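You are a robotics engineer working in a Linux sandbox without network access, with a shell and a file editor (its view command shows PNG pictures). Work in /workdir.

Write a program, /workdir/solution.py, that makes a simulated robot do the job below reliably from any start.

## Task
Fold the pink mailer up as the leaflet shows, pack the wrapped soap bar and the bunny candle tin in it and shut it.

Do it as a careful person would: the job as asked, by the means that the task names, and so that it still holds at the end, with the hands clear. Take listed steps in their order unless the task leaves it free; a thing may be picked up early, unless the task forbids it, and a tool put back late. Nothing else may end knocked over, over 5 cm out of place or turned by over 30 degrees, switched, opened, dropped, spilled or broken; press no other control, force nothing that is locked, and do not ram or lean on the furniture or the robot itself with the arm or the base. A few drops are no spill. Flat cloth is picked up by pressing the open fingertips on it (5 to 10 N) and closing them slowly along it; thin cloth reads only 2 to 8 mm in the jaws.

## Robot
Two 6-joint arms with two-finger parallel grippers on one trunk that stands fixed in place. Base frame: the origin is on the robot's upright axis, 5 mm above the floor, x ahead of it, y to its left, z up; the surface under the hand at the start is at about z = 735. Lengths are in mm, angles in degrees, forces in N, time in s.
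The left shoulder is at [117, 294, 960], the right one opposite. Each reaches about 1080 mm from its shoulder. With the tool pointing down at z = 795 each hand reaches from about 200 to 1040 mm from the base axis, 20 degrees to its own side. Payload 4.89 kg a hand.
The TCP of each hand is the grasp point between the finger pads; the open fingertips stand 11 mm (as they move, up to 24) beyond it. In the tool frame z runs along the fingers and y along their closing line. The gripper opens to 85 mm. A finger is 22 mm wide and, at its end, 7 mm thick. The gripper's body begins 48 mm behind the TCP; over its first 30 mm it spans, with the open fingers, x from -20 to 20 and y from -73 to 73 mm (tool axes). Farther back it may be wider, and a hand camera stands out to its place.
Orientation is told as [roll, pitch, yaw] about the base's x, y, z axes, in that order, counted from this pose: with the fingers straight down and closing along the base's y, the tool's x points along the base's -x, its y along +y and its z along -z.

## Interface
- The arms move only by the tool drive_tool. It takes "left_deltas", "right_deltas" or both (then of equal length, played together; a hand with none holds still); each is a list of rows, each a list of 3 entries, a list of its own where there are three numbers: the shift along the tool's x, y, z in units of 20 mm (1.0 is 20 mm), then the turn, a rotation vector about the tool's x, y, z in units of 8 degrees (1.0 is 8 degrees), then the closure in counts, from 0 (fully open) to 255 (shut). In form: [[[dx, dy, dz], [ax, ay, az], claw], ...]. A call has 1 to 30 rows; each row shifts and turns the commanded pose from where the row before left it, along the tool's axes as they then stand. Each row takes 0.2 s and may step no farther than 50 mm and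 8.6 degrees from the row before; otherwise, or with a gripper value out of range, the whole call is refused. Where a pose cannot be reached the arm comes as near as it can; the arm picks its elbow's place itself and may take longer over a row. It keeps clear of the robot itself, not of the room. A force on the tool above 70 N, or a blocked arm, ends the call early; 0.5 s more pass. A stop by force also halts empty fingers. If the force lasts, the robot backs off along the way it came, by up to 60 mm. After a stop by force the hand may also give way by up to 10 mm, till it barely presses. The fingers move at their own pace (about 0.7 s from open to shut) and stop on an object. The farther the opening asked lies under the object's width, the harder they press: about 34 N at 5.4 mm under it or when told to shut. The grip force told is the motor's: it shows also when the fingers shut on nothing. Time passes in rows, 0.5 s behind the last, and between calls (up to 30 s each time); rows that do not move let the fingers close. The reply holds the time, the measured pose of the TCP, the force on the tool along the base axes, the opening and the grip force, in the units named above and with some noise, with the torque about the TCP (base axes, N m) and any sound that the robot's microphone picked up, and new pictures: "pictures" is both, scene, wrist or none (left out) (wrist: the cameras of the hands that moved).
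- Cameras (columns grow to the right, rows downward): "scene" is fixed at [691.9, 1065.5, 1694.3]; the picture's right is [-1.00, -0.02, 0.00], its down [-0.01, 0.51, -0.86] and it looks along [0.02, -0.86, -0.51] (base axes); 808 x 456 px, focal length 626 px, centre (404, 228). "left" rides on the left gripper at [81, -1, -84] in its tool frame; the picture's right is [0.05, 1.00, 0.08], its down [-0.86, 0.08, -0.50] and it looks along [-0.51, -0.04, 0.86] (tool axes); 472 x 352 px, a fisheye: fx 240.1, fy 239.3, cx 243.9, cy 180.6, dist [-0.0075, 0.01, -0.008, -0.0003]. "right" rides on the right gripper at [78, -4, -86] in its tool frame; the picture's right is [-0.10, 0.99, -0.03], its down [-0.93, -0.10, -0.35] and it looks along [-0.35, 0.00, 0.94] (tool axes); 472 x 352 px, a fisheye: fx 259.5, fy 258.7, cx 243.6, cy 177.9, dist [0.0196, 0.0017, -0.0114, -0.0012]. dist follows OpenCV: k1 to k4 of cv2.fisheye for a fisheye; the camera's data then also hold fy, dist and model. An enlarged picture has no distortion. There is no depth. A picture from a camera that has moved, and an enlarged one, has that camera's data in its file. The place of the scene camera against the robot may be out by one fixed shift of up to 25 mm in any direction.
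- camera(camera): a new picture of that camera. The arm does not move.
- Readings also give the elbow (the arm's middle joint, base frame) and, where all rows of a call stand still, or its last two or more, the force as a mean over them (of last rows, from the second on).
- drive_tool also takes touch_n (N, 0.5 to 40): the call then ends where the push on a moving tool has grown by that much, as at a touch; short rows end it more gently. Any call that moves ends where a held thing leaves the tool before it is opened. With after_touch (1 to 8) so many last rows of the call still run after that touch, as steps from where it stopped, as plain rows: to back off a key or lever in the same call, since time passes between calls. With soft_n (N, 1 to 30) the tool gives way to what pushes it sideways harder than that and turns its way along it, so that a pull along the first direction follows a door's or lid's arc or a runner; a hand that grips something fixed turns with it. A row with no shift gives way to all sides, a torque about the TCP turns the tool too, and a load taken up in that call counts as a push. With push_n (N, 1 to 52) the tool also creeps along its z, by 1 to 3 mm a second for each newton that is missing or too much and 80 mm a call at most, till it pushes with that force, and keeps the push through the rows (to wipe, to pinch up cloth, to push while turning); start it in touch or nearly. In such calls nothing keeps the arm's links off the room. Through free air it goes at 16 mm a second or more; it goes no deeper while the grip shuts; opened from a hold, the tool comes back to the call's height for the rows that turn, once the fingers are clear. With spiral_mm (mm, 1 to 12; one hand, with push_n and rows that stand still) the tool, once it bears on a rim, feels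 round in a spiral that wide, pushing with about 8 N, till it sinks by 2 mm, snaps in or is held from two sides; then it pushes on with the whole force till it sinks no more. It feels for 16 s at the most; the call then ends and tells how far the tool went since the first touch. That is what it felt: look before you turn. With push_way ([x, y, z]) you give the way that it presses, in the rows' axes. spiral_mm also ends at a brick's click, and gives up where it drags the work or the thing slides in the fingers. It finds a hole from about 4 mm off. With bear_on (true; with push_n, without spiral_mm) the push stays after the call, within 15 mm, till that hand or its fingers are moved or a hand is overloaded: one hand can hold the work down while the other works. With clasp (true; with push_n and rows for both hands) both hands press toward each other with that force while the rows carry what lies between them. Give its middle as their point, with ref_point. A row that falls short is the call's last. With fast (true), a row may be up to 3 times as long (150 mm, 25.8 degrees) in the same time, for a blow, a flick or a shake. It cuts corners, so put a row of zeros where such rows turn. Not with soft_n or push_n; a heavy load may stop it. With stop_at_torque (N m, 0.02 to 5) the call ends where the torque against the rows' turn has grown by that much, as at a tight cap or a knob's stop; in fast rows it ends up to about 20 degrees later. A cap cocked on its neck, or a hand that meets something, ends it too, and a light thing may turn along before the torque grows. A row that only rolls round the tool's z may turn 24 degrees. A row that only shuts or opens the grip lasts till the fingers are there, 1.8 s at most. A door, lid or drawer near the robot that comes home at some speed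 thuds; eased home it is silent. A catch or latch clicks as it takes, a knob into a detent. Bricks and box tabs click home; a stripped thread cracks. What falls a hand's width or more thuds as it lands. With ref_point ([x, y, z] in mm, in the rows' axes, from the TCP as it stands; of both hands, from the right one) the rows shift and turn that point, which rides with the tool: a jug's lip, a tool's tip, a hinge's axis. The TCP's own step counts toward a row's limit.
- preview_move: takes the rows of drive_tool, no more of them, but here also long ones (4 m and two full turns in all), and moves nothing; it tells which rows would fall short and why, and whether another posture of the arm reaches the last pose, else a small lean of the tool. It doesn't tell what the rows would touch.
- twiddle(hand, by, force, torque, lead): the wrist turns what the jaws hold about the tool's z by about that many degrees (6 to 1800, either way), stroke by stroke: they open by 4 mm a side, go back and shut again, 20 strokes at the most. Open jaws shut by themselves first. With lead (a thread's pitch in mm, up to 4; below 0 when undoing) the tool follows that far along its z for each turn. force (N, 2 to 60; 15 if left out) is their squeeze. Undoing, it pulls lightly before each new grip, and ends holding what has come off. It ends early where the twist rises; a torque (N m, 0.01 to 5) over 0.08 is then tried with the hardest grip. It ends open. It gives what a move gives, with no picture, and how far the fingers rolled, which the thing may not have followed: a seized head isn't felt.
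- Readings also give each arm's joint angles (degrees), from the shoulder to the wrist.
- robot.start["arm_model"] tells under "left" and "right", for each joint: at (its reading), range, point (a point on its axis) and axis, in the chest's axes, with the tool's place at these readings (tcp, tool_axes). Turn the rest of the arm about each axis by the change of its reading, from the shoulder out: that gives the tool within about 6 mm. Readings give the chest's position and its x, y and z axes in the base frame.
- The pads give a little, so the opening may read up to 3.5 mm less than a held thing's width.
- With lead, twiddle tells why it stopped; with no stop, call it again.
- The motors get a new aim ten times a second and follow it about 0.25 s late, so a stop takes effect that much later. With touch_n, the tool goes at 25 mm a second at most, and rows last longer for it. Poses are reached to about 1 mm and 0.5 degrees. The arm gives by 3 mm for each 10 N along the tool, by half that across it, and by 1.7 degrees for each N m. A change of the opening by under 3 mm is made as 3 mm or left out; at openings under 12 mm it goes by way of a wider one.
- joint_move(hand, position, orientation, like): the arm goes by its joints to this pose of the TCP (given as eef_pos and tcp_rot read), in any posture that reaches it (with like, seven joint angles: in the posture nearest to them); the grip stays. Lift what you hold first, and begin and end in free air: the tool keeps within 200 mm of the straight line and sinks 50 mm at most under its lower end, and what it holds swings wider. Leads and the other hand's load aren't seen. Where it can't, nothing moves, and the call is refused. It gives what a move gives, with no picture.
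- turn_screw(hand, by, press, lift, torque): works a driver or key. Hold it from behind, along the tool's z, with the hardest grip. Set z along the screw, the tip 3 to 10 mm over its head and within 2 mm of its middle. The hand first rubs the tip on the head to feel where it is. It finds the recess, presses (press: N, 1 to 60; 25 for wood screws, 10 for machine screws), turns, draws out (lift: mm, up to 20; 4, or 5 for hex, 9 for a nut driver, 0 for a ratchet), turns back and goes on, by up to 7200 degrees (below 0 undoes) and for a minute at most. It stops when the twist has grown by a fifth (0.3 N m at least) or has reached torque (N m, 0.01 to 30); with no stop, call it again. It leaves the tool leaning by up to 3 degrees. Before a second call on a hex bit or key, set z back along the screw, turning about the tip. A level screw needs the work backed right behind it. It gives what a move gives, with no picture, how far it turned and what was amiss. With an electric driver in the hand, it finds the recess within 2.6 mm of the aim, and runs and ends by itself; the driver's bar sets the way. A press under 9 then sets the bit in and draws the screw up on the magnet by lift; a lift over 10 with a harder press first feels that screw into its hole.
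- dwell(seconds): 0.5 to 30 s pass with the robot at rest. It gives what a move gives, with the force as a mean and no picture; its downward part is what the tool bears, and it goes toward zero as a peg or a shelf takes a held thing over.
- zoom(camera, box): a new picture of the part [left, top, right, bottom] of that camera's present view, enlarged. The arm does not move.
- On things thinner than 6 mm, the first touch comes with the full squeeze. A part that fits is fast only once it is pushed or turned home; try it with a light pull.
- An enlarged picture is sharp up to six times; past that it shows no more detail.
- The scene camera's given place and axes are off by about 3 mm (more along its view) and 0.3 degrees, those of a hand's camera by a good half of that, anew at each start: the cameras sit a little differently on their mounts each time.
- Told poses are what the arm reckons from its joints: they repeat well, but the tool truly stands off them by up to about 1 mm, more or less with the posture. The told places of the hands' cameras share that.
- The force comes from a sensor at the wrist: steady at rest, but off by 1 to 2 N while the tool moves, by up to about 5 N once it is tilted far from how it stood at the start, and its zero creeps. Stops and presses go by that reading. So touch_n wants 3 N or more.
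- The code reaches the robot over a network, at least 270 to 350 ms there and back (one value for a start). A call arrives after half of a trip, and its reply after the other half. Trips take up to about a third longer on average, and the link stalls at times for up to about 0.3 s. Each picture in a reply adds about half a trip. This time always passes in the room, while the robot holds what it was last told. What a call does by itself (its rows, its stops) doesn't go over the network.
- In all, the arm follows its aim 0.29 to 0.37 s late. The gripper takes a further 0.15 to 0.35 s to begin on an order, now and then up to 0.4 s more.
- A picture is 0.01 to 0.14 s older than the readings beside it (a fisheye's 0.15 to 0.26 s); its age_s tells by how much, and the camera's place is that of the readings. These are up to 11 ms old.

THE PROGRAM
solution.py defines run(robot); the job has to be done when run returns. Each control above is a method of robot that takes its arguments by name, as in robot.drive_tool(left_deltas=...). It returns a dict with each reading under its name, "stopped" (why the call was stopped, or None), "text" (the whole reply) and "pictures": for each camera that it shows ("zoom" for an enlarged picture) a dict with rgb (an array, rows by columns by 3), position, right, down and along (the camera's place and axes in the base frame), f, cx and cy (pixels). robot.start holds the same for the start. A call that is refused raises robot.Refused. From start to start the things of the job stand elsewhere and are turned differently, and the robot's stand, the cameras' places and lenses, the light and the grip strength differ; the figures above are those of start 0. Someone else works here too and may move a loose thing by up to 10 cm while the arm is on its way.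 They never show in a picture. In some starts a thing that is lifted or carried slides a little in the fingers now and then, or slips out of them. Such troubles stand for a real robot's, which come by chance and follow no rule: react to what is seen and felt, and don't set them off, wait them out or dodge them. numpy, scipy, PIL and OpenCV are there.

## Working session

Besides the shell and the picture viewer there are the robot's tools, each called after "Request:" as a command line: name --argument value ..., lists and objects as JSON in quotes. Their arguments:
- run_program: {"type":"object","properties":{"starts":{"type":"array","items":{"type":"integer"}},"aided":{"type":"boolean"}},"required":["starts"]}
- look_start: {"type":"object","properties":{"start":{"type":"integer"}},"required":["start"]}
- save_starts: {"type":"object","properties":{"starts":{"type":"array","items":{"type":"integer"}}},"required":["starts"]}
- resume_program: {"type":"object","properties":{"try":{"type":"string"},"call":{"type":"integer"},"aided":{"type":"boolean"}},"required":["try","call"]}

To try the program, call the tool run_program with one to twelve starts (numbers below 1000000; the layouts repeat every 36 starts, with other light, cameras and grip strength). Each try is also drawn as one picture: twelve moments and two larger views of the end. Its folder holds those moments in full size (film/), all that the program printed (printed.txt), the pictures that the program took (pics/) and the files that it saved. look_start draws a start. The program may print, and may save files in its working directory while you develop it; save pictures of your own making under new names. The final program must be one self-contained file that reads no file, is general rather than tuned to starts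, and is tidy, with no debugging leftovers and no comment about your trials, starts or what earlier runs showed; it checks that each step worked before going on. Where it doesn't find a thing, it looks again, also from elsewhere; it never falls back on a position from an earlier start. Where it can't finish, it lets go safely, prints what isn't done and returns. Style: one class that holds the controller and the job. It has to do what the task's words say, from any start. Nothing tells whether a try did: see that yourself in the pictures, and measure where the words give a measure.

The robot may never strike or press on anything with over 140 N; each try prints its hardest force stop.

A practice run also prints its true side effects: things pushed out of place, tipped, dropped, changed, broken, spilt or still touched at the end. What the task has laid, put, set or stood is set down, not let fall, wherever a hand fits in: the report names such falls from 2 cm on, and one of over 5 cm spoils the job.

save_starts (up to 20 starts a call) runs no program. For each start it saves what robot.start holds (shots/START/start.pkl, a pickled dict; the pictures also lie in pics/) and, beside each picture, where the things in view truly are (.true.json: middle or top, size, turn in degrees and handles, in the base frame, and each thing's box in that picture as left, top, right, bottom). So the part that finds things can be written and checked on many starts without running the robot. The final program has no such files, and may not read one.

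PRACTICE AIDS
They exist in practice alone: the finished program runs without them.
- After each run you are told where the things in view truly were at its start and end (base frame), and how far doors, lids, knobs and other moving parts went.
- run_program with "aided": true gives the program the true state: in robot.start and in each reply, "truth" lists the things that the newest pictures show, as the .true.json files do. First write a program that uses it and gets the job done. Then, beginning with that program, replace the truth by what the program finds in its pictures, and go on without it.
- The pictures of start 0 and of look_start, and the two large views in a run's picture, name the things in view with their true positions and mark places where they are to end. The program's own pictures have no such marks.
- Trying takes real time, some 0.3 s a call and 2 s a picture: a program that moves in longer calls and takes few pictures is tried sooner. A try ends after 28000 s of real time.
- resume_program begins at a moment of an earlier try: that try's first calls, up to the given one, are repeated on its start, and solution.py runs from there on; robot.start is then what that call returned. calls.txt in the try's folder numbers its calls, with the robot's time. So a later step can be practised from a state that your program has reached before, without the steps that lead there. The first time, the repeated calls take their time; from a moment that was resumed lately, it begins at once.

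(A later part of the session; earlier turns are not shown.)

```bash
cd /workdir && cat src/d_move.py
```

```text
class MailerJob:
    """The controller and the job."""

    def __init__(self, robot):
        self.robot = robot
        self.reading = robot.start
        self.pose = {g: self.measured(g) for g in HANDS}
        self.clicks = self.attempt = 0
        self.load = {}
        self.mount = {g: np.zeros(6) for g in HANDS}
        self.frame = vec(700, 0, 740, 0)
        self.folds = {}
        self.springy = set()
        self.items = {}
        self.packed = []
        self.table = self.heights = self.distances = None
        self.spot = self.lid_hand = self.occupied = self.free_side = None

    # ------------------------------------------------------------ moving

    def measured(self, g):
        angles = self.reading[NAME[g] + "_tcp_rot"]
        R = Rotation.from_euler("xyz", angles, degrees=True).as_matrix() @ aim(180)
        return vec(*self.reading[NAME[g] + "_eef_pos"]), R, min(self.reading[NAME[g] + "_opening"], 85)

    def force(self, g):
        return vec(*self.reading[NAME[g] + "_contact_force"])

    def commanded(self, g):
        """A hand's commanded pose, reckoned from its readings: the arm gives under load."""
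        p, R, _ = self.measured(g)
        felt = self.force(g)
        return p - 0.35 * felt * (norm(felt) > 6), R, self.pose[g][2]

    def local(self, point, g=1):
        """A base-frame point in the mailer's frame, mirrored for the left hand."""
        return (point - self.frame[:3]) @ turn(z=self.frame[3]) * vec(g, 1, 1)

    def fingertip(self, g, edge=0):
        p, R, _ = self.measured(g)
        return self.local(p + R @ vec(11 * edge, 0, 24), g)

    def aloft(self, pose):
        """The pose straight above, at a height that clears the open lid."""
        return shifted(pose, z=self.frame[2] + 290 - pose[0][2])

    def load_lost(self):
        return any(self.measured(g)[2] < width - min(4.5, 0.6 * width) for g, width in self.load.items())

    def shortfall(self):
        """Tells whether the last call's poses were out of reach, or only just short of it."""
        if "out of reach" not in self.reading["text"]:
            return None
        misses = re.findall(r"short by ([\d.]+) mm and ([\d.]+) degrees", self.reading["text"])
        slight = misses and all(float(mm) < 7 and float(degrees) < 2 for mm, degrees in misses)
        return "just short" if slight else "out of reach"

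    def play(self, ways, rest=0, **options):
        """Drives the hands through poses that are a row apart, then rests; tells whether a touch ended it."""
        count = max(map(len, ways.values())) + rest
        ways = {g: (way + way[-1:] * count)[:count] for g, way in ways.items()}
        done = 0
        while done < count:
            deltas = {}
            for g, way in ways.items():
                rows = deltas[NAME[g] + "_deltas"] = []
                for goal in way[done:done + 30]:
                    p, R, _ = self.pose[g]
                    rows.append([((goal[0] - p) @ R / 20).tolist(), (turn_between(R, goal[1]) / 8).tolist(),
                                 int(np.clip(round(255 - 3 * goal[2]), 0, 255))])
                    self.pose[g] = goal
            try:
                self.reading = self.robot.drive_tool(**deltas, **options)
                stop = self.reading["stopped"] or self.shortfall()
                self.clicks += "click" in self.reading["text"]
            except self.robot.Refused as refusal:
                stop = f"refused: {refusal}"
            if not stop and not self.load_lost():
                done += 30
                continue
            # After any stop both hands go on from their measured poses.
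            pressing_on = {g: [pose] for g, pose in self.pose.items()
                           if g not in ways and norm(pose[0] - self.measured(g)[0]) > 3}
            self.pose = {g: self.commanded(g) for g in HANDS}
            if self.load_lost():
                self.load = {}
                raise RuntimeError("the load has slipped out of the jaws")
            if not re.search("held thing|changed by|just short", stop):
                raise RuntimeError(f"a move was stopped ({stop})")
            if pressing_on:
                self.play(pressing_on)
            if "changed by" in stop:
                return True
            if stop == "just short":
                done += 30
            else:
                done = min(done + int(re.search(r"row (\d+)|$", stop)[1] or 30), count - 1)
        return False

    def drive(self, g, *goals, step=40, **options):
        """Moves a hand through base-frame poses, at most step mm a row."""
        return self.play({g: sweep(g, self.pose[g], goals, step)}, **options)

    def move(self, g, *goals, **options):
        """Moves a hand through poses of the mailer's frame, mirrored for the left hand."""
        return self.drive(g, *(placed(self.frame, goal, g) for goal in goals), **options)

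    def grip(self, g, opening):
        """Sets the jaws and returns the opening that they reach."""
        self.drive(g, opened(self.pose[g], opening), rest=3)
        return self.measured(g)[2]

    def rise(self, g, height):
        """Lifts a hand till its TCP is this high above the table, drawing it in if the arm is too short for that."""
        lack = self.frame[2] + height - self.pose[g][0][2]
        if lack > 1:
            way = [shifted(self.pose[g], z=z) for z in (*np.arange(25, lack, 25), lack)]
            spare = posture(g, *stacked(way))[1]
            self.drive(g, *(shifted(pose, 1.5 * min(0, reach - 3)) for pose, reach in zip(way, spare)))

    def travel(self, goals):
        """Takes both hands through free air, together or in turn, whichever keeps them farther apart."""
        ways = {g: [self.pose[g]] + sweep(g, self.pose[g], [goals.get(g, self.pose[g])]) for g in HANDS}
        balls = {g: posture(g, *stacked(ways[g]))[2] for g in HANDS}
        rows = np.arange(len(ways[1]) + len(ways[-1]))

        def gap(waits):
            return min(60, arm_gap(*(balls[g][np.clip(rows - waits[g], 0, len(ways[g]) - 1)] for g in HANDS)).min())

        waits = max(({1: 0, -1: 0}, {1: len(ways[-1]), -1: 0}, {1: 0, -1: len(ways[1])}), key=gap)
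        self.play({g: ways[g][:1] * waits[g] + ways[g][1:] for g in HANDS}, rest=3)
        for g in HANDS:
            if norm(self.pose[g][0] - self.measured(g)[0]) > 1.2:
                self.pose[g] = opened(self.measured(g), self.pose[g][2])

    def gather(self, pose):
        """Takes both hands to a pose of the mailer's frame and its mirror image."""
        self.travel({g: placed(self.frame, pose, g) for g in HANDS})

    def hold(self, g, pose, force=45):
        """Brings a hand down on a base-frame pose and leaves it pressing there."""
        if norm(self.pose[g][0] - pose[0]) > 70:
            self.drive(g, backed(pose, 70))
        if self.drive(g, shifted(pose, z=12), step=5, touch_n=8):
            raise RuntimeError("the holding hand met something on its way")
        self.drive(g, shifted(pose, z=-0.3 * force), step=4)
        for _ in range(3):
            felt = self.force(g)
            if abs(felt[2] - force) < 4:
                return
            self.drive(g, shifted(self.pose[g], *0.35 * felt[:2], 0.45 * (felt[2] - force)), step=6)
        if self.force(g)[2] < force / 2:
            raise RuntimeError("the holding hand found nothing to press on")

    def lower(self, g, depth):
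        """Lowers a hand gently by at most depth, till it bears on something; returns how far it went."""
        top = self.pose[g]
        self.drive(g, shifted(top, z=-depth), step=5, touch_n=6)
        return top[0][2] - self.measured(g)[0][2]

    def release(self, g, by):
        self.grip(g, self.load.pop(g) + by)

    def withdraw(self):
        """Sets down what is carried and takes the hands clear, the one that holds the mailer down last."""
        for g in list(self.load):
            self.lower(g, self.fingertip(g)[2] - 4)
            self.release(g, 16)
        for g in sorted(HANDS, key=lambda hand: self.force(hand)[2]):
            if 5 < self.measured(g)[2] < 24:
                self.grip(g, 26)
            if self.fingertip(g)[2] < 170:
                eased = shifted(opened(self.measured(g), self.pose[g][2]), z=4)
                self.drive(g, eased, backed(eased, 90), step=20)
            self.rise(g, 270)

    # ------------------------------------------------------------ planning

    def room(self, g, p, R):
        """Room to spare in each of these poses, against the arm's limits and all that stands round it."""
        joints, reach, balls = posture(g, p, R)
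        heights = balls[..., 2] - self.frame[2]
        gaps = np.minimum(self.on_table(balls)[..., 1], self.clearance(balls)) - BALL_RADII
        from_trunk = (balls[:, :-5, 0] - BALL_RADII[:-5]).min(1) - TRUNK_FRONT
        from_stops = np.minimum(joints - JOINT_RANGE[:, 0], JOINT_RANGE[:, 1] - joints).min(1)
        from_table = (heights - BALL_RADII)[:, 1:].min(1)
        return np.min([gaps[:, 1:].min(1), 3 * from_table, reach - 5, from_trunk, 7 * from_stops], 0), balls

    def room_along(self, g, way):
        """Least room on a way of poses; none if the last joint would have to pass its stop."""
        rolls = posture(g, *stacked(way))[0][:, 5]
        return self.room(g, *stacked(way))[0].min() - 1000 * (np.abs(np.diff(rolls)).max() > 180)

    def room_beside(self, g, p, R, mailer):
        """Room to spare in each of these poses and on the way down to them, also against these points of the mailer."""
        rooms = []
        for height in (0, 40, 80, 120):
            room, balls = self.room(g, p + height * UP, R)
            rooms += [room, gap_to(balls[:, 1:], BALL_RADII[1:] + 8, mailer)]
        return np.min(rooms, 0)

    def raised_edges(self):
        """Points on those parts of the mailer that stand up from the table."""
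        points = folded(self.frame, self.folds, EDGE_PANEL[::8], EDGE_POINT[::8])
        return points[points[:, 2] > self.frame[2] + 15]

    def clearance(self, points):
        """Distance of points from the mapped things."""
        cells = (points - vec(*np.subtract(MAP_MIDDLE, MAP_HALF), self.frame[2])) / MAP_STEP
        return ndimage.map_coordinates(self.distances, np.moveaxis(cells, -1, 0)[::-1], order=1, mode="nearest")

    def parking(self, g, way):
        """Pose for a hand that keeps it clear of the other hand's way."""
        spots = [(vec(x, -g * y, self.frame[2] + 330), aim(180), self.pose[g][2])
                 for x in (340, 420, 500) for y in range(0, 750, 50)]
        room, balls = self.room(g, *stacked(spots))
        gap = arm_gap(balls[:, None], posture(-g, *stacked(way))[2]).min(1)
        detour = norm(stacked(spots)[0] - self.pose[g][0])
        return spots[np.argmax(np.minimum(np.minimum(2 * room, gap), 90) - detour / 50)]

    def plan_spot(self):
        """Chooses where to fold, so that both hands have room, and which hand does the lid."""
        plans = []
        for depth, left, skew in product(range(85, 330, 20), range(470, 660, 20), (0, 0.5, 1)):
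            spot = vec(*located(self.table, (depth, left, 0)), skew * self.table[3] - 90)
            corners = located(spot, [(240 * g, -HALF_DEPTH, 0) for g in HANDS])
            room = min(self.clearance(located(spot, FLOOR_NEEDED)).min(), self.on_table(corners).min() - 5,
                       *(self.room(g, *placed(spot, EVERY_HAND, g))[0].min() for g in HANDS))
            crowding = 8 * len(self.items_on(located(spot, FLOOR_NEEDED)))
            for g in HANDS:
                least = min(room, self.room(g, *placed(spot, LID_HAND, g))[0].min(), 35)
                plans.append((least - crowding - abs(spot[0] - 560) / 40 - abs(spot[1]) / 80, g, *spot))
        _, self.lid_hand, *spot = max(plans)
        self.spot = vec(*spot)
        return max(plans)[0]

    def items_on(self, floor):
        """The items that lie on or near these points of the table."""
        return [name for name, place in self.items.items()
                if norm(floor[:, :2] - place[:2]).min() < 0.58 * ITEMS[name][0] + 14]

    def plan_front_wall(self):
        """Room, lifting hand, X and camera azimuth of its finger, and the other hand's holding pose."""
        leans = np.array(list(product((25, 35, 43, 50), range(-15, 200, 15), range(0, 360, 30))))
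        holds = stacked([pressing(0, 90, CARD, aim(way + spin, lean * cos(way), lean * sin(way)))
                         for lean, way, spin in leans])
        plans = []
        for g, x, camera in product(HANDS, (-60, -24, 24, 60), (-90, 90)):
            way = [placed(self.frame, tip_at((x, y, z), aim(camera)))
                   for y, z in ((-135, 190), (-135, 0), (-62, 55), (-10, 28))]
            p, R = placed(self.frame, shifted(holds, x))
            room, balls = self.room(-g, p, R)
            room = np.minimum(room, self.room(-g, p + 120 * UP, R)[0])
            room = np.minimum(room, arm_gap(balls[:, None], posture(g, *stacked(way))[2]).min(1))
            room = np.minimum(room, min(self.room_along(g, way), 30))
            merit = room - np.abs(leans[:, 0] - 33) / 3 - 3 * np.abs(sin(leans[:, 2])) - abs(x) / 12 - camera / 40
            i = merit.argmax()
            plans.append((merit[i], room[i], g, x, camera, (p[i], R[i], 0)))
        return max(plans, key=lambda plan: plan[0])[1:]

    def plan_carry(self):
        """Room, hand, way and swept floor for taking the blank by its front wall to the folding spot."""
        here, there = self.blank_middle(), located(self.spot, BLANK_MIDDLE)
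        there[2] = here[2]
        short = wrap(self.spot[3] - self.frame[3])
        plans = []
        for swing, detour in product((short, short - 360 * np.sign(short)), (0, 60, 130)):
            frames = []
            for k in np.linspace(0, 1, int(abs(swing) / 12) + 8):
                yaw = self.frame[3] + swing * np.interp(k, (detour / 700, 1 - detour / 900), (0, 1))
                middle = here + k * (there - here) - vec(detour * abs(sin(180 * k)) ** 0.7, 0, 0)
                frames.append(vec(*middle - turn(z=yaw) @ BLANK_MIDDLE, yaw))
            outline = np.array([located(frame, EDGE_POINT) for frame in frames])
            free = self.clearance(outline).min(1)
            free = min(30, free.min() + 30 - min(30, free[0], free[-1]), outline[..., 0].min() - TRUNK_FRONT)
            swept = outline[:, ::4].reshape(-1, 3)
            free -= 6 * len(self.items_on(swept))
            for g, camera, lean in product(HANDS, (0, 180), (0, -20, 20)):
                down, up = front_pinch(camera, lean), front_pinch(camera, lean, 19, 36)
                way = [placed(frames[0], down), *(placed(frame, up) for frame in frames), placed(frames[-1], down)]
                room = min(self.room_along(g, [shifted(way[0], z=150), *way]), 30)
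                plans.append((room + free - abs(lean) / 4 - abs(swing) / 20 - detour / 40, room, g, way, swept))
        return max(plans, key=lambda plan: plan[0])[1:]

    def plan_lookout(self, g, place, then, tried):
        """Pose that shows an item steeply, from none of the tried places, with little turn to the next pose."""
        poses = [(place[:3] + 20 * UP - 115 * R[:, 2], R, 85)
                 for R in (aim(*a) for a in product(range(0, 360, 20), range(-36, 25, 12), range(-36, 37, 12)))]
        p, R = stacked(poses)
        eye = p + R @ vec(80, 0, -85)
        sameness = sum(np.maximum(0, 100 - norm(eye - other)) for other in tried)
        roll = np.abs(posture(g, p, R)[0][:, 5] - posture(g, *stacked([then]))[0][0, 5])
        merit = np.interp(self.room_beside(g, p, R, self.raised_edges()), (-200, 5, 30), (-1000, 5, 30))
        return poses[np.argmax(merit - norm(eye[:, :2] - place[:2]) / 5 - roll / 10 - sameness / 2)]

    def plan_slide(self, name):
        """Hand, its pose on top of a hemmed-in item, and the shift that takes the item to open table."""
        place, mailer = self.items[name][:3], self.raised_edges()
        ends = place + [(80 * cos(a), 80 * sin(a), 0) for a in range(0, 360, 15)]
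        gaps = [self.clearance(ends), self.on_table(ends)[:, 0] + 40, self.on_table(ends)[:, 1] - 40,
                norm(ends[:, None, :2] - mailer[:, :2]).min(1), norm(ends - self.frame[:3]) - HALF_DEPTH]
        gaps += [norm(ends - other[:3]) for key, other in self.items.items() if key != name]
        shift = ends[np.argmax(np.minimum(np.min(gaps, 0), 120) - norm(ends - self.spot[:3]) / 10)] - place
        angles = np.array(list(product(range(0, 360, 15), (-35, -25, -15, 15, 25, 35))))
        poses = [pressing(*place + ITEMS[name][2] * UP, turn(z=camera) @ aim(0, lean)) for camera, lean in angles]
        p, R = stacked(poses)
        plans = []
        for g in HANDS:
            room = np.minimum(self.room_beside(g, p, R, mailer), self.room_beside(g, p + shift, R, mailer))
            merit = np.minimum(room, 25) - np.abs(angles[:, 1]) / 5
            plans.append((merit.max(), g, merit.argmax()))
        room, g, best = max(plans)
        if room < -10:
            raise RuntimeError(f"there is no room to get at the {name}")
        return g, poses[best], shift

    def plan_transfer(self, name, grips, goals, hands=HANDS):
        """Room, hand, grip and way (over an item, round it, up and along) for taking it to one of these frames."""
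        place = self.items[name]
        mailer = self.raised_edges()
        yaws = range(0, 360, 30) if name == "tin" else place[3] + vec(-90, 90)
        k = np.linspace(0, 1, 16)
        best = (-np.inf,)
        for (lean, tip, skew), yaw, g in product(grips, yaws, hands):
            grip, start = item_grip(name, lean, tip), vec(*place[:3], yaw + skew)
            down = [placed(start, shifted(grip, z=120)), placed(start, grip)]
            most = min(self.room_beside(g, *stacked(down[1:]), mailer)[0], 25)
            for goal, bow, pace, long in product(goals, (0, 0.25, -0.25, 0.5, -0.5), (1, 2, -2), (0, 1)):
                shift, swing = goal[:3] - start[:3], wrap(goal[3] - start[3])
                swing -= 360 * np.sign(swing) * long
                cost = (abs(tip) + abs(skew) / 1.5 + abs(lean - grips[0][0]) / 6
                        + abs(swing) / 25 + norm(shift) / 50 + 6 * abs(bow))
                if most - cost <= best[0]:
                    continue
                path = start[:3] + 36 * UP + np.outer(k, shift) + bow * np.outer(sin(180 * k), np.cross(UP, shift))
                turned = start[3] + swing * np.clip(abs(pace) * k - (pace < 0), 0, 1)
                way = down + [placed(vec(*point, angle), grip) for point, angle in zip(path, turned)]
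                balls = posture(g, *stacked(way))[2]
                room = min(most, self.room_along(g, way), self.clearance(path + 10 * UP).min() - 25,
                           gap_to(balls, BALL_RADII, mailer).min() - 8, gap_to(path, 50, mailer))
                best = max(best, (room - cost, room, g, grip, way), key=lambda plan: plan[0])
        return best[1:]

    def free_places(self, name, floor):
        """Frames near the folding spot where an item would be off this floor and clear of everything else."""
        radius = 0.58 * ITEMS[name][0]
        points = located(self.spot, plane_grid((0, 120, 0), (480, 240), 30).reshape(-1, 3))
        gaps = [self.clearance(points) - 40, self.on_table(points)[:, 0] - 40, self.on_table(points)[:, 1] - 130,
                norm(points[:, None] - floor).min(1) - 30, points[:, 0] - 340]
        gaps += [norm(points - place[:3]) - 100 for other, place in self.items.items() if other != name]
        cost = (norm(points - self.items[name][:3]) + norm(points - self.spot[:3])
                - 30 * np.minimum(np.min(gaps, 0) - radius, 0))
        return [vec(*point, self.spot[3] + yaw) for point in points[np.argsort(cost)[:5]] for yaw in range(0, 360, 60)]
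```

```bash
cd /workdir && cat src/c_poses.py; cat t12.py
```

```text
# ---------------------------------------------------------------- the right hand's poses in the mailer's frame

HOME = (vec(265, -10, 190), aim(-45), 0)
LOOKOUT = (vec(135, -15, 280), aim(0, 8), 85)
OVERHEAD = (vec(0, -20, 280), aim(-90, 0, -12), 85)
CALIBRATION = [(vec(-10, 40, 260), aim(-165), 85), OVERHEAD, LOOKOUT]
LEDGE = aim(180, 50)


def pressing(x, y, z, R, opening=0):
    return touching(vec(x, y, z), -UP, R, opening)


HOLD_BASE = pressing(35, -8, CARD, aim(-90, 0, -12), 85)
HOLD_SIDE = pressing(170, 0, CARD, aim(0, 25), 85)
HOLD_INSIDE = pressing(42, 10, CARD, aim(-55, 5, -19))
HOLD_RIM = tip_at((98.5, -22, 64.5), aim(0, 17))
IN_FRONT = (vec(140, -65, 200), aim(-65, 10, -12), 0)
WAY_INSIDE = [IN_FRONT, shifted(HOLD_INSIDE, 15, -60, 95), shifted(HOLD_INSIDE, 5, -28, 50), shifted(HOLD_INSIDE, 0, -6, 20)]


def blend(table, x):
    """Row of a table, interpolated at x in its first column."""
    table = np.array(table, float)
    return [np.interp(x, table[:, 0], column) for column in table.T[1:]]


def wall_face(x, side, angle, radius):
    """Point on the outside of the front (side -1) or back (+1) wall, folded to this angle."""
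    return vec(x, side * (HALF_DEPTH + radius * cos(angle) + CARD / 2 * sin(angle)),
               radius * sin(angle) + CARD / 2 * (1 - cos(angle)))


def front_pinch(camera, lean, tilt=0, lift=0):
    return (vec(0, -HALF_DEPTH - 34 * sin(tilt), CARD / 2 + 34 * cos(tilt) + lift),
            turn(tilt) @ aim(camera, lean), 0)


def under_lid(angle, x=58):
    return tip_at((x, HALF_DEPTH + 200 * cos(angle), CARD / 2 + 200 * sin(angle)), LEDGE, 1)


def back_push(angle):
    """Fingertips behind the raised lid; they slide down on to the back wall as it folds over."""
    radius, x, y = blend([(98, 155, 28, 24), (112, 110, 18, 20), (128, 55, 10, 8), (150, 58, 10, 0)], angle)
    return touching(wall_face(20, 1, angle, radius), vec(0, -sin(angle), cos(angle)), aim(180, x, y))


def ear_push(side, angle):
    """Fingertips low on the outside of a front (side -1) or back (+1) ear."""
    R = aim(*blend([(-30, 35, 38, 18), (0, 35, 40, 12), (30, 25, 38, 0), (60, 0, 28, -10), (90, -30, 16, -16),
                    (120, -50, 8, -18), (150, -70, 4, -22), (175, -85, 2, -25)] if side > 0 else
                   [(-30, -110, -5, -18), (0, -110, 4, -17), (30, -120, 15, -19), (60, -135, 25, -16),
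                    (90, -145, 20, -9), (120, -135, 12, -5), (150, -115, 7, -3), (175, -95, 2, -2)], angle))
    along, way = vec(cos(angle), -side * sin(angle), 0), vec(-sin(angle), -side * cos(angle), 0)
    p = touching(vec(89.9, side * HALF_DEPTH, 0) + 37 * along - CARD / 2 * way, way, R)[0]
    return vec(p[0], p[1], pressing(0, 0, 7, R)[0][2]), R, 0


def beside_ear(side):
    return shifted(ear_push(side, -30), 30, 12 * side)


def inner_face(outer, rim, slope, radius, y):
    """Point on the inner side wall's outside, and the way to push it, for these angles of the side."""
    way = vec(-sin(slope), 0, cos(slope))
    parts = ((WALL, outer), (6.9, outer + rim), (radius, slope))
    return vec(HALF_WIDTH, y, CARD / 2) + sum(n * vec(cos(a), 0, sin(a)) for n, a in parts) - CARD / 2 * way, way


def side_push(outer, bend, radius):
    """Fingertips under the inner side wall, which is bent this far against the outer one."""
    return tip_at(inner_face(outer, 10, outer + bend, radius, -21)[0], aim(0, outer / 4, -outer / 9), -1)


def straddle(slope, radius, lean, forward, camera=-90):
    """One finger on the inner side wall and, once that has come over, the other outside the outer wall."""
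    R = turn(forward * -camera / 90) @ aim(camera, lean)
    point, way = inner_face(90, np.interp(slope, (235, 270), (12, 60)), slope, radius,
                            -10 * (1 + camera / 90) + 1.4 * (forward - 22))
    opening = max(0, (95 - point[0]) / cos(lean) * np.interp(slope, (140, 175), (0, 1)))
    return touching(point, way, R, opening, (-np.sign(R[0, 1]),) if opening else (-1, 1))


def astride(height, opening):
    """Jaws either side of a rolled side wall, with the palm at about this height."""
    return vec(90, 11, height - 30.7), aim(-90, 0, -35), opening


def wing_push(angle):
    R = aim(-90, *blend([(-20, 20, 8), (0, 20, 5), (45, 26, 5), (90, 30, -15), (120, 20, -32), (170, 3, -38)], angle))
    along, way = vec(cos(angle), -sin(angle), 0), vec(-sin(angle), -cos(angle), 0)
    hinge = vec(82, np.interp(angle, (-20, 0, 60, 120, 160), (55, 46, 44, 54, 60)), 112)
    return touching(hinge + 42 * along - CARD / 2 * way, way, R)


def tuck_drag(lean, bend, radius):
    """Front finger of the open jaws on the tuck flap, with the lid leaning forward by lean."""
    way = vec(0, -cos(lean + bend), -sin(lean + bend))
    point = vec(20, 49, 64.4) + sum(n * vec(0, -sin(a), cos(a)) for n, a in ((LID, lean), (radius, lean + bend)))
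    return touching(point - CARD / 2 * way, way, aim(0), 50, (1,))


def tuck_steer(forward, height, lean):
    """Open jaws over the lid's front fold, the front fingertip this far from the lid's hinge."""
    R = aim(0, 0, -lean)
    return vec(20, 50.2 - forward, 64.4 + height) - R @ vec(0, 25, tip_length(50)), R, 50


def lid_press(angle, lean=0, opening=85):
    """Rear fingertip on the middle of the lid, which is folded to this angle."""
    R = aim(0, 0, -lean)
    point = vec(20, 50.2 - 44 * sin(angle), 64.4 + 44 * cos(angle))
    return point - R @ vec(0, -opening / 2, tip_length(opening)), R, opening


def item_grip(name, lean, tip=0):
    """Open jaws round the soap or the tin, in a frame under its middle with Y along it."""
    _, width, height, _ = ITEMS[name]
    R = turn(y=tip) @ aim(-90, 0, -lean)
    lowest = 1.5 + 32 * abs(sin(tip)) if tip else height - 16.3
    return vec(0, 0, lowest + 11 * abs(sin(lean))) - R[:, 2] * tip_length(width), R, 85


def over_floor(grip, x, y, z):
    """A gripped item over the mailer's floor, tipped so that the knuckles clear the nearer side wall."""
    tip = turn(y=-14 * np.sign(x))
    return vec(x, y, z) + tip @ grip[0], tip @ grip[1], grip[2]


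PACKING_GRIPS = [(26, 0, 0), (22, 0, 0)]  # lean along the item, tip across it, skew against it
ALL_GRIPS = [*product((20, 0, -20, 38, -38), [0], (0, -20, 20)), *product((0, 20, -20), (-11, 11), [0])]
EVERY_HAND = stacked([HOME, *CALIBRATION, HOLD_SIDE, HOLD_INSIDE, tip_at((242, -21, 0), aim(0)), astride(64, 9),
                      *(shifted(ear_push(side, angle), y=4 * side - 4) for side in (-1, 1) for angle in (-30, 30, 60, 160)),
                      beside_ear(1), shifted(beside_ear(-1), y=-8),
                      shifted(wing_push(-20), 60, 0, 30), wing_push(158),
                      shifted(item_grip("soap", 28), 0, -40, 90)])
LID_HAND = stacked([tip_at((0, 290, 0), aim(-90)), under_lid(5, 92), under_lid(70), back_push(80),
                    back_push(160), lid_press(105), tuck_drag(-8, 25, 46)])
FLOOR_NEEDED = np.array([(x, y, 0) for half, near, far in ((260, -55, 55), (165, -95, 115), (140, 115, 210), (110, 210, 275),
                                                           (20, 275, 305))
                         for x in np.linspace(-half, half, half // 12 + 2) for y in np.linspace(near, far, 6)])


exec(open('/workdir/vw.py').read().split("if __name__")[0])
def st(r,i=2):
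    j=MailerJob(Rb); j.__dict__.update(pickle.load(open(f'/workdir/runs/{r.replace("_","_start")}/state{i}.pkl','rb'))[0])
    solid=np.arange(0,700,MAP_STEP)[:,None,None]<j.heights; solid[0,0,0]=True; j.distances=(ndimage.distance_transform_edt(~solid)-.5)*MAP_STEP; return j
def parts(self,g,p,R):
    joints, reach, balls = posture(g, p, R)
    heights = balls[..., 2] - self.frame[2]
    A=dict(wall=(self.on_table(balls)[..., 1]- BALL_RADII)[:,1:].min(1),thing=(self.clearance(balls) - BALL_RADII)[:,1:].min(1),trunk=(balls[:, :-5, 0] - BALL_RADII[:-5]).min(1) - TRUNK_FRONT,
      stops=7*np.minimum(joints - JOINT_RANGE[:, 0], JOINT_RANGE[:, 1] - joints).min(1),table=3*(heights - BALL_RADII)[:, 1:].min(1),reach=reach-5)
    return ' '.join('%s%d@%d'%(k,v.min(),v.argmin()) for k,v in A.items() if v.min()<15)
if __name__=='__main__':
    j=st(sys.argv[1]); print(j.table, j.items); P=[]
    for depth,left,yaw in product(range(85,400,15),range(430,680,15),np.arange(-122,-75,4)):
        spot=vec(*located(j.table,(depth,left,0)),yaw)
        room=min(j.clearance(located(spot,FLOOR_NEEDED)).min(),*(j.room(g,*placed(spot,EVERY_HAND,g))[0].min() for g in HANDS))
        for g in HANDS: P.append((min(room,j.room(g,*placed(spot,LID_HAND,g))[0].min()),g,depth,left,*spot))
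    for r,g,d,l,*s in sorted(P)[::-1][:10]+[(0,1,0,0,492.3,-210.6,741.5,-98)]:
        s=vec(*s); print('%d'%r,g,d,l,s,'floor%d'%j.clearance(located(s,FLOOR_NEEDED)).min(),*(NAME[h][0]+': '+parts(j,h,*placed(s,EVERY_HAND,h)) for h in HANDS),'lid:',parts(j,g,*placed(s,LID_HAND,g)))
    im=cv2.applyColorMap(np.clip(j.heights,0,255).astype(np.uint8),2); im=cv2.resize(im,None,fx=4,fy=4,interpolation=0)
    px=lambda p:tuple(((p[:2]-np.subtract(MAP_MIDDLE,MAP_HALF))*.4+2).astype(int).tolist())
    for p in located(vec(*max(P)[4:]),FLOOR_NEEDED): cv2.circle(im,px(p),1,(255,255,255),-1)
    for q in ((900,0,0),(0,1500,0)): cv2.line(im,px(j.table),px(located(j.table,q)),(0,255,0))
    cv2.imwrite('v/a.png',im.transpose(1,0,2)[::-1,::-1])
```

```bash
cd /workdir && cat src/e_see.py
```

```text
    # ------------------------------------------------------------ seeing

    def photo(self, g):
        picture = self.robot.camera(camera=NAME[g])["pictures"][NAME[g]]
        return make_view(picture, g, self.measured(g), posture(-g, *stacked([self.measured(-g)]))[2][0], self.table)

    def seen(self, view, layer, points):
        return sample(view[layer], project(view, points, self.mount[view["hand"]]))

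    def mailer_mask(self, view, folds):
        return silhouette(self.frame, folds, lambda q: project(view, q, self.mount[view["hand"]]), view["pale"].shape)

    def without_mailer(self, view):
        blank = np.where(cv2.dilate(self.mailer_mask(view, self.folds), np.ones((9, 9))), np.float32("nan"), 0)
        return dict(view, pale=view["pale"] + blank, colour=view["colour"] + blank[..., None])

    def fit(self, views, reach=(12, 5, 2.5), level=False, calibrate=False):
        """Fits the mailer's frame and its springy folds to the outline in the views.

        With level the table's height is fitted too, with calibrate the cameras' mounts.
        Returns the share of the outline in sight that agrees with the model.
        """
        free = list(self.springy)
        start = np.r_[self.frame, self.mount[1], self.mount[-1], [self.folds.get(name, 0) for name in free]]
        spread = np.r_[30, 30, 20 * level, 10, np.tile([2, 2, 2, 0.2, 0.2, 0.2], 2) * calibrate, [12] * len(free)]
        loose = spread > 0

        def adopt(x):
            state = start.copy()
            state[loose] += x[1:] * spread[loose]
            self.frame, self.mount = state[:4], {1: state[4:10], -1: state[10:16]}
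            self.folds.update(zip(free, state[16:]))

        def misses(x):
            adopt(x)
            points = folded(self.frame, self.folds, EDGE_PANEL, EDGE_POINT)
            return np.concatenate([
                ((partners - project(view, points[index], self.mount[view["hand"]])) * normal).sum(1)
                - 0.5 * x[0] * norm(normal) for view, (index, partners, normal, _) in zip(views, matches)])

        def cost(x):
            miss = misses(x)
            return np.r_[0.8 * miss / np.sqrt(1 + np.abs(miss) * 4 / limit), x]

        best = np.zeros(1 + loose.sum())
        for limit in reach:
            matches = [match_edges(view, self.mount[view["hand"]], self.frame, self.folds, limit) for view in views]
            best = least_squares(cost, best, max_nfev=10).x
            adopt(best)
        return (np.abs(misses(best)) < 0.8 * reach[-1]).sum() / max(40, sum(match[3] for match in matches))

    def search(self, views, layer, middle, half, yaws):
        """Sets the frame to where the mailer's shape covers this layer of the views best."""
        step = 5
        grid = plane_grid((*middle[:2], self.frame[2]), np.add(half, 320), step)
        card = mean_of_known([np.clip(self.seen(view, layer, grid), 0, 1) for view in views], 0.5) - 0.5
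        eye = views[-1]["position"] - vec(*middle[:2], self.frame[2])

        def shadow(points):
            return (eye + (points - eye) * eye[2] / np.maximum(eye[2] - points[:, 2:], 30))[:, :2] / step + 64

        found = []
        for yaw in yaws:
            shape = silhouette(vec(0, 0, 0, yaw), self.folds, shadow, (129, 129))
            pattern = 2.0 * shape - cv2.dilate(shape, np.ones((13, 13)))
            _, score, _, at = cv2.minMaxLoc(cv2.matchTemplate(card, pattern.astype(np.float32), cv2.TM_CCORR))
            found.append((score, *grid[at[1] + 64, at[0] + 64], yaw))
        self.frame = vec(*max(found)[1:])

    def scan(self, views, name):
        """Sets a fold to the angle that suits the views best: by the silhouette, and a flap's upper cut edge."""
        last = self.folds.get(name, 0)
        cards = [np.nan_to_num(np.clip(view["card"], 0, 1) - 0.5) for view in views]
        own = EDGE_PANEL == list(PANELS).index(name)
        flap = name[0] in ("front ear", "back ear", "wing")

        def agreement(angle):
            folds = {**self.folds, name: angle}
            score = sum((self.mailer_mask(view, folds) * card).sum() for view, card in zip(views, cards))
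            if flap:
                edge = folded(self.frame, folds, EDGE_PANEL[own], EDGE_POINT[own] * (1, 1, 0.5))
                upper = edge[None, edge[:, 2] > edge[:, 2].mean()]
                score += 12 * sum(np.nansum(self.seen(view, "cut", upper)) for view in views)
            return score - abs(angle - last) / 4

        self.folds[name] = max([last, *range(-30 * flap, 135, 3)], key=agreement)

    def look(self, hands, *moved):
        return self.locate([self.photo(g) for g in hands], *moved)

    def inspect(self, *moved):
        """Looks at the mailer from both sides."""
        self.gather(LOOKOUT)
        return self.look(HANDS, *moved)

    def overview(self):
        """Pictures of the table from four places, which differ from attempt to attempt."""
        views = []
        for x, lean in ((450, 14), (560, -16)):
            self.travel({g: (vec(x, -220 * g, 1170) + self.attempt * vec(20, 10 * g, -20), aim(180, lean), 85)
                         for g in HANDS})
            views += [self.photo(g) for g in HANDS]
        return views

    def locate(self, views, *moved):
        """Finds the mailer again and measures the folds named in moved; returns how far it has shifted."""
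        before, folds = self.frame, dict(self.folds)
        for lost in (False, True):
            if lost:
                for half, swing in ((200, 60), (40, 30)):
                    self.search(views[-1:], "card", self.frame, half, self.frame[3] + np.arange(-swing, swing + 1, 5))
            self.fit(views, reach=(20, 8))
            for name in dict.fromkeys([*sorted(self.springy), *moved]):
                self.scan(views, name)
            if self.fit(views, reach=(12, 5, 2.5 if self.mount[1].any() else 5)) > 0.6:
                return norm(self.frame[:2] - before[:2]) + 2 * abs(wrap(self.frame[3] - before[3]))
            self.frame, self.folds = before, dict(folds)
        raise RuntimeError("the mailer is not where it was")

    def find_table(self, views):
        """Finds the table's front right corner as a frame: x runs to the back and y to the left."""
        middle = self.blank_middle()
        grid = plane_grid(middle, 1100, 4)
        mix = np.float32([[0.33, 2, 0], [0.33, -2, 1.5], [0.33, 0, -1.5]])
        layers = [cv2.GaussianBlur(self.seen(view, "colour", grid) @ mix, (9, 9), 2) for view in views]
        slopes = [mean_of_known([np.gradient(layer, axis=axis) for layer in layers], 0) for axis in (1, 0)]

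        def strongest_line(azimuth, distances, extent):
            normal, along = vec(cos(azimuth), sin(azimuth)), vec(-sin(azimuth), cos(azimuth))
            cells = (1100 - distances[:, None, None] * normal + np.arange(*extent, 8)[:, None] * along) / 4
            across = sum(k * np.nan_to_num(sample(slope, cells)) for k, slope in zip(normal, slopes))
            strength = norm(np.median(across, 1))
            return strength.max(), distances[strength.argmax()] * normal

        corners = []
        for yaw in np.arange(-42, 42, 0.5):
            front = strongest_line(yaw, np.arange(80, 560, 2), (-300, 600))
            right = strongest_line(yaw + 90, np.arange(200, 800, 2), (-400, 150))
            corners.append((front[0] * right[0], *(middle[:2] - front[1] - right[1]), middle[2], yaw))
        self.table = vec(*max(corners)[1:])

    def find_items(self, names, views, middle, half, step, tolerance=0.5):
        """Notes the places of the named items in this part of the table; tells whether it saw them all."""
        grid = plane_grid((*middle[:2], self.frame[2] + 19), half, step)
        window = 2 * round(120 / step) + 1
        white = mean_of_known([standing_out(self.seen(self.without_mailer(view), "colour", grid), window)
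                               for view in views], 0)
        blobs = [blob for blob in white_blobs(white, grid) if self.on_table(blob[0]).min() > 10]
        guesses = []
        for place, yaw, length, width, filled, contrast in blobs:
            misshape, name = min((norm(vec(length / size[0] - 1, width / size[1] - 1, filled - size[3])), name)
                                 for name, size in ITEMS.items())
            doubt = misshape + norm(place - middle[:2]) / 4000 + 0.02 / contrast
            if misshape < tolerance and doubt < 0.5 and name in names:
                guesses.append((doubt, name, *place, self.frame[2], yaw))
        found = {name: vec(*place) for _, name, *place in sorted(guesses, reverse=True)}
        self.items.update(found)
        return len(found) == len(names)

    def contents(self, g):
        """Looks into the mailer from two places, against glare; returns X of each white square mm of its floor."""
        views = []
        for x in (40, -40):
            self.travel({g: placed(self.frame, shifted(OVERHEAD, x), g),
                         -g: placed(self.frame, shifted(HOME, z=110), -g)})
            views.append(self.photo(g))
        self.locate(views)
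        grid = plane_grid((0, 0, 22), (76, 46), 1)
        red = np.fmax.reduce([self.seen(view, "red", located(self.frame, grid)) for view in views])
        white = red < min(np.nanpercentile(red, 80) - 0.18, 0.15)
        white = ndimage.binary_fill_holes(ndimage.binary_closing(white, iterations=3))
        return grid[ndimage.binary_opening(white, np.ones((15, 15)))][:, 0]

    def map_things(self, views):
        """Maps how high other things may stand: pale ones are carved, and the far table counts as cluttered."""
        views = [self.without_mailer(view) for view in views]
        grid = plane_grid((*MAP_MIDDLE, self.frame[2]), MAP_HALF, MAP_STEP)
        standing = (self.on_table(grid) > 70).all(-1)
        self.heights = 130.0 * standing * (norm(grid - self.blank_middle()) > 590)
        for place in self.items.values():
            standing &= norm(grid - place[:3]) > 60
        for height in range(0, 360, 30):
            pale = np.fmin.reduce([self.seen(view, "pale", grid + UP * height) for view in views]) > 0.5
            pale = ndimage.binary_fill_holes(ndimage.binary_closing(pale, iterations=2))
            standing &= ndimage.binary_opening(pale, np.ones((2, 2)))
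            self.heights = np.maximum(self.heights, (height + 30) * standing)
        solid = np.arange(0, 700, MAP_STEP)[:, None, None] < self.heights
        solid[0, 0, 0] = True
        self.distances = (ndimage.distance_transform_edt(~solid) - 0.5) * MAP_STEP

    def on_table(self, points):
        """How far points are from the table's front edge and from its right edge."""
        return (points[..., :2] - self.table[:2]) @ turn(z=self.table[3])[:2, :2]

    def blank_middle(self):
        return located(self.frame, BLANK_MIDDLE)
```

View /workdir/runs/053_start245/film.png

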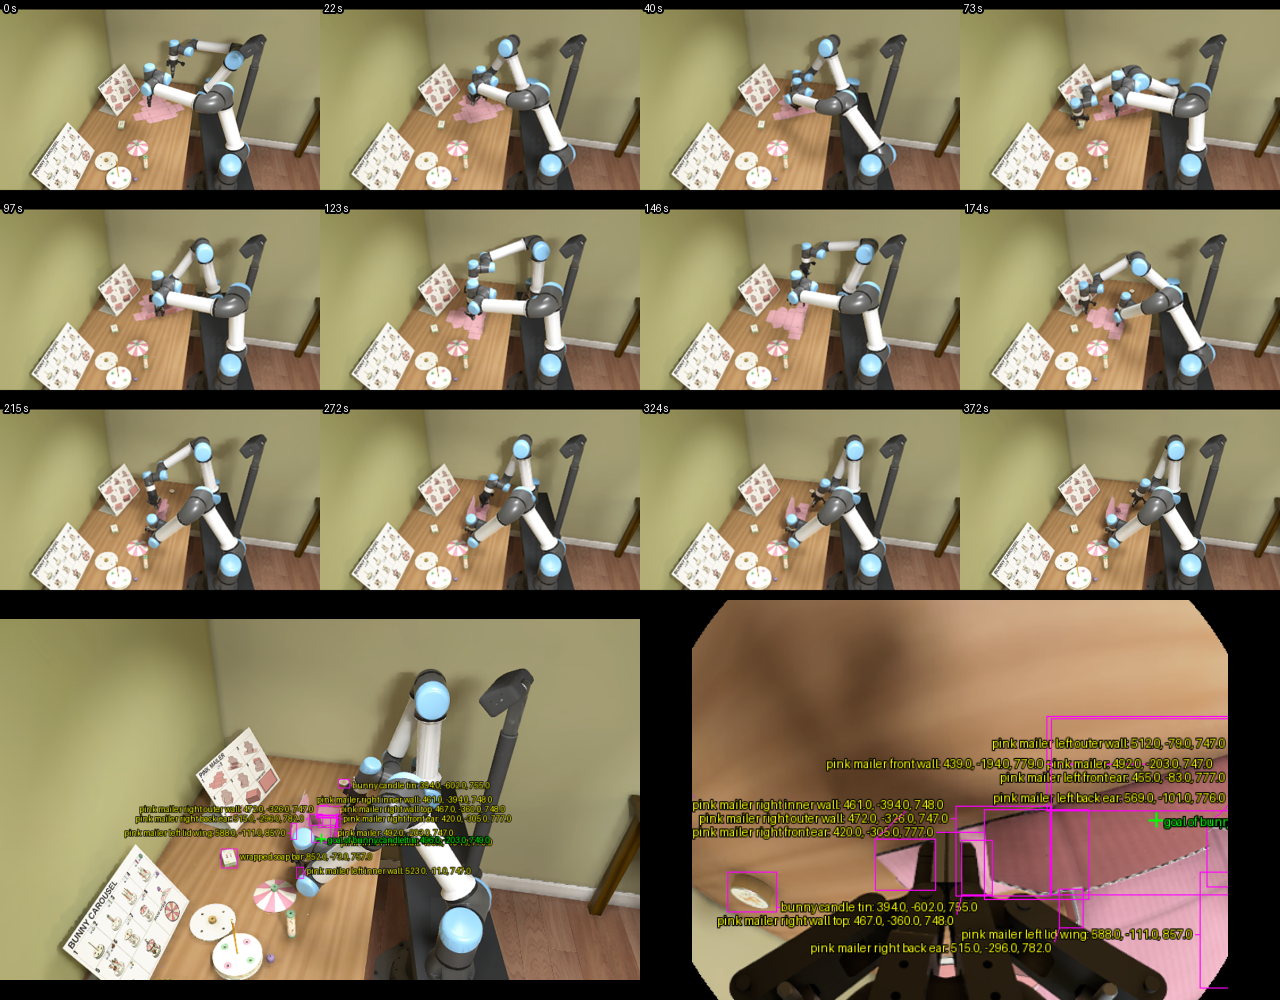

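```bash
cd /workdir && export OMP_NUM_THREADS=1 OPENBLAS_NUM_THREADS=1 && python3 t12.py 053_245; grep -n "TRUNK_FRONT\|BALL_RADII\|JOINT_RANGE" src/a_geometry.py src/b_model.py; sed -n '/^def posture/,/^def sweep/p' src/a_geometry.py
```

```text
[ 155.9 -752.   746.1   -8. ] {'tin': array([ 395.8, -601.2,  746.1,   90. ]), 'soap': array([ 803.8, -123.2,  746.1,   90. ])}
-11 1 205 655 [ 450.1 -131.9  746.1  -78. ] floor-5 r: stops-11@17 l: thing-11@16 trunk10@17 lid: thing-4@1
-14 1 190 670 [ 437.3 -115.   746.1  -78. ] floor-5 r: trunk14@17 stops-14@17 l: thing0@6 trunk-1@17 lid: thing8@1
-14 1 205 670 [ 452.2 -117.1  746.1  -78. ] floor-5 r: stops0@17 l: thing-14@16 trunk11@17 lid: thing-6@1
-16 1 220 640 [ 462.8 -148.9  746.1  -78. ] floor-4 r: stops-7@17 l: thing-15@12 lid: thing-16@1
-16 1 220 625 [ 460.8 -163.7  746.1  -78. ] floor9 r: trunk11@17 stops-16@17 l: thing-13@16 lid: thing-13@1
-17 1 190 670 [ 437.3 -115.   746.1  -82. ] floor-5 r: trunk3@17 stops-17@17 l: thing-13@16 trunk2@17 lid: 
-17 1 265 580 [ 499.1 -214.6  746.1 -102. ] floor12 r: trunk5@9 stops-17@17 l: thing-8@13 lid: thing-8@0
-19 1 265 595 [ 501.1 -199.7  746.1 -102. ] floor1 r: trunk14@9 stops-10@9 l: thing-19@13 lid: thing-7@0
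-20 1 280 595 [ 516.  -201.8  746.1 -122. ] floor-2 r: trunk6@10 stops-20@10 l: thing-8@6 lid: thing-18@0
-21 1 280 580 [ 513.9 -216.6  746.1 -102. ] floor8 r: stops-3@17 l: thing-16@4 lid: thing-21@0
0 1 0 0 [ 492.3 -210.6  741.5  -98. ] floor15 r: trunk5@17 stops-24@17 l: thing-15@13 lid: thing-14@1
src/a_geometry.py:107:TRUNK_FRONT = 120
src/a_geometry.py:108:JOINT_RANGE = np.array([[-170, 170], [-95, 112], [-90, 159], [-66, 273], [15, 165], [-175, 175]])
src/a_geometry.py:112:BALL_RADII = np.r_[HAND_BALLS[:, 3], 55, 50, 62, 48, 48, 52, 75, 75]
src/a_geometry.py:147:    gaps = norm(a[..., :, None, :] - b[..., None, :, :]) - BALL_RADII[:, None] - BALL_RADII
src/b_model.py:122:    for ball, radius in zip(other_arm, BALL_RADII):
def posture(g, p, R):
    """For arrays of tool poses: joint angles, spare reach and the centres of balls that cover the arm."""
    balls = p[:, None] + HAND_BALLS[:, :3] @ R.transpose(0, 2, 1)
    if g > 0:
        p, R = p @ FLIP_Y, FLIP_Y @ R @ FLIP_Y
    z = R[:, :, 2]
    wrist3 = p - TOOL * z - ARM_ROOT
    swing = np.arctan2(wrist3[:, 1], wrist3[:, 0]) + np.arcsin(np.minimum(1, WRIST_ASIDE / norm(wrist3[:, :2])))
    ahead = np.column_stack([np.cos(swing), np.sin(swing), 0 * swing])
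    aside = np.cross(UP, ahead)
    link = np.cross(z, aside)
    link /= norm(link)[:, None]
    wrist2 = wrist3 - WRIST_BACK * link
    wrist1 = wrist2 + WRIST_ASIDE * aside
    span = norm(wrist1)
    bend = np.arccos(np.clip((span ** 2 - UPPER_ARM ** 2 - FOREARM ** 2) / (2 * UPPER_ARM * FOREARM), -1, 1))
    pitch = (np.arctan2((wrist1 * ahead).sum(1), wrist1[:, 2])
             - np.arctan2(FOREARM * np.sin(bend), UPPER_ARM + FOREARM * np.cos(bend)))
    joints = np.column_stack([
        -swing, pitch, bend, pitch + bend + np.arctan2(link[:, 2], (link * ahead).sum(1)),
        np.arccos(np.clip(-(z * aside).sum(1), -1, 1)),
        np.arctan2(-(link * R[:, :, 1]).sum(1), -(link * R[:, :, 0]).sum(1))])
    elbow = UPPER_ARM * (ahead * np.sin(pitch)[:, None] + UP * np.cos(pitch)[:, None])
    forearm = [wrist1 + k * (elbow - wrist1) for k in (0, 0.25, 0.5, 0.75, 1)]
    links = ARM_ROOT + np.stack([wrist2, (wrist1 + wrist2) / 2, *forearm, elbow - WRIST_ASIDE * aside], 1)
    if g > 0:
        links = links @ FLIP_Y
    return np.degrees(joints), UPPER_ARM + FOREARM - span, np.concatenate([balls, links], 1)


def arm_gap(a, b):
    """Least gap between two arms, given by the centres of their balls."""
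    gaps = norm(a[..., :, None, :] - b[..., None, :, :]) - BALL_RADII[:, None] - BALL_RADII
    return gaps.min((-1, -2))


def gap_to(balls, radii, points):
    """Least gap between a row of balls and some points."""
    return (KDTree(points).query(balls)[0] - radii).min(-1)


def sweep(g, start, goals, step=40):
```

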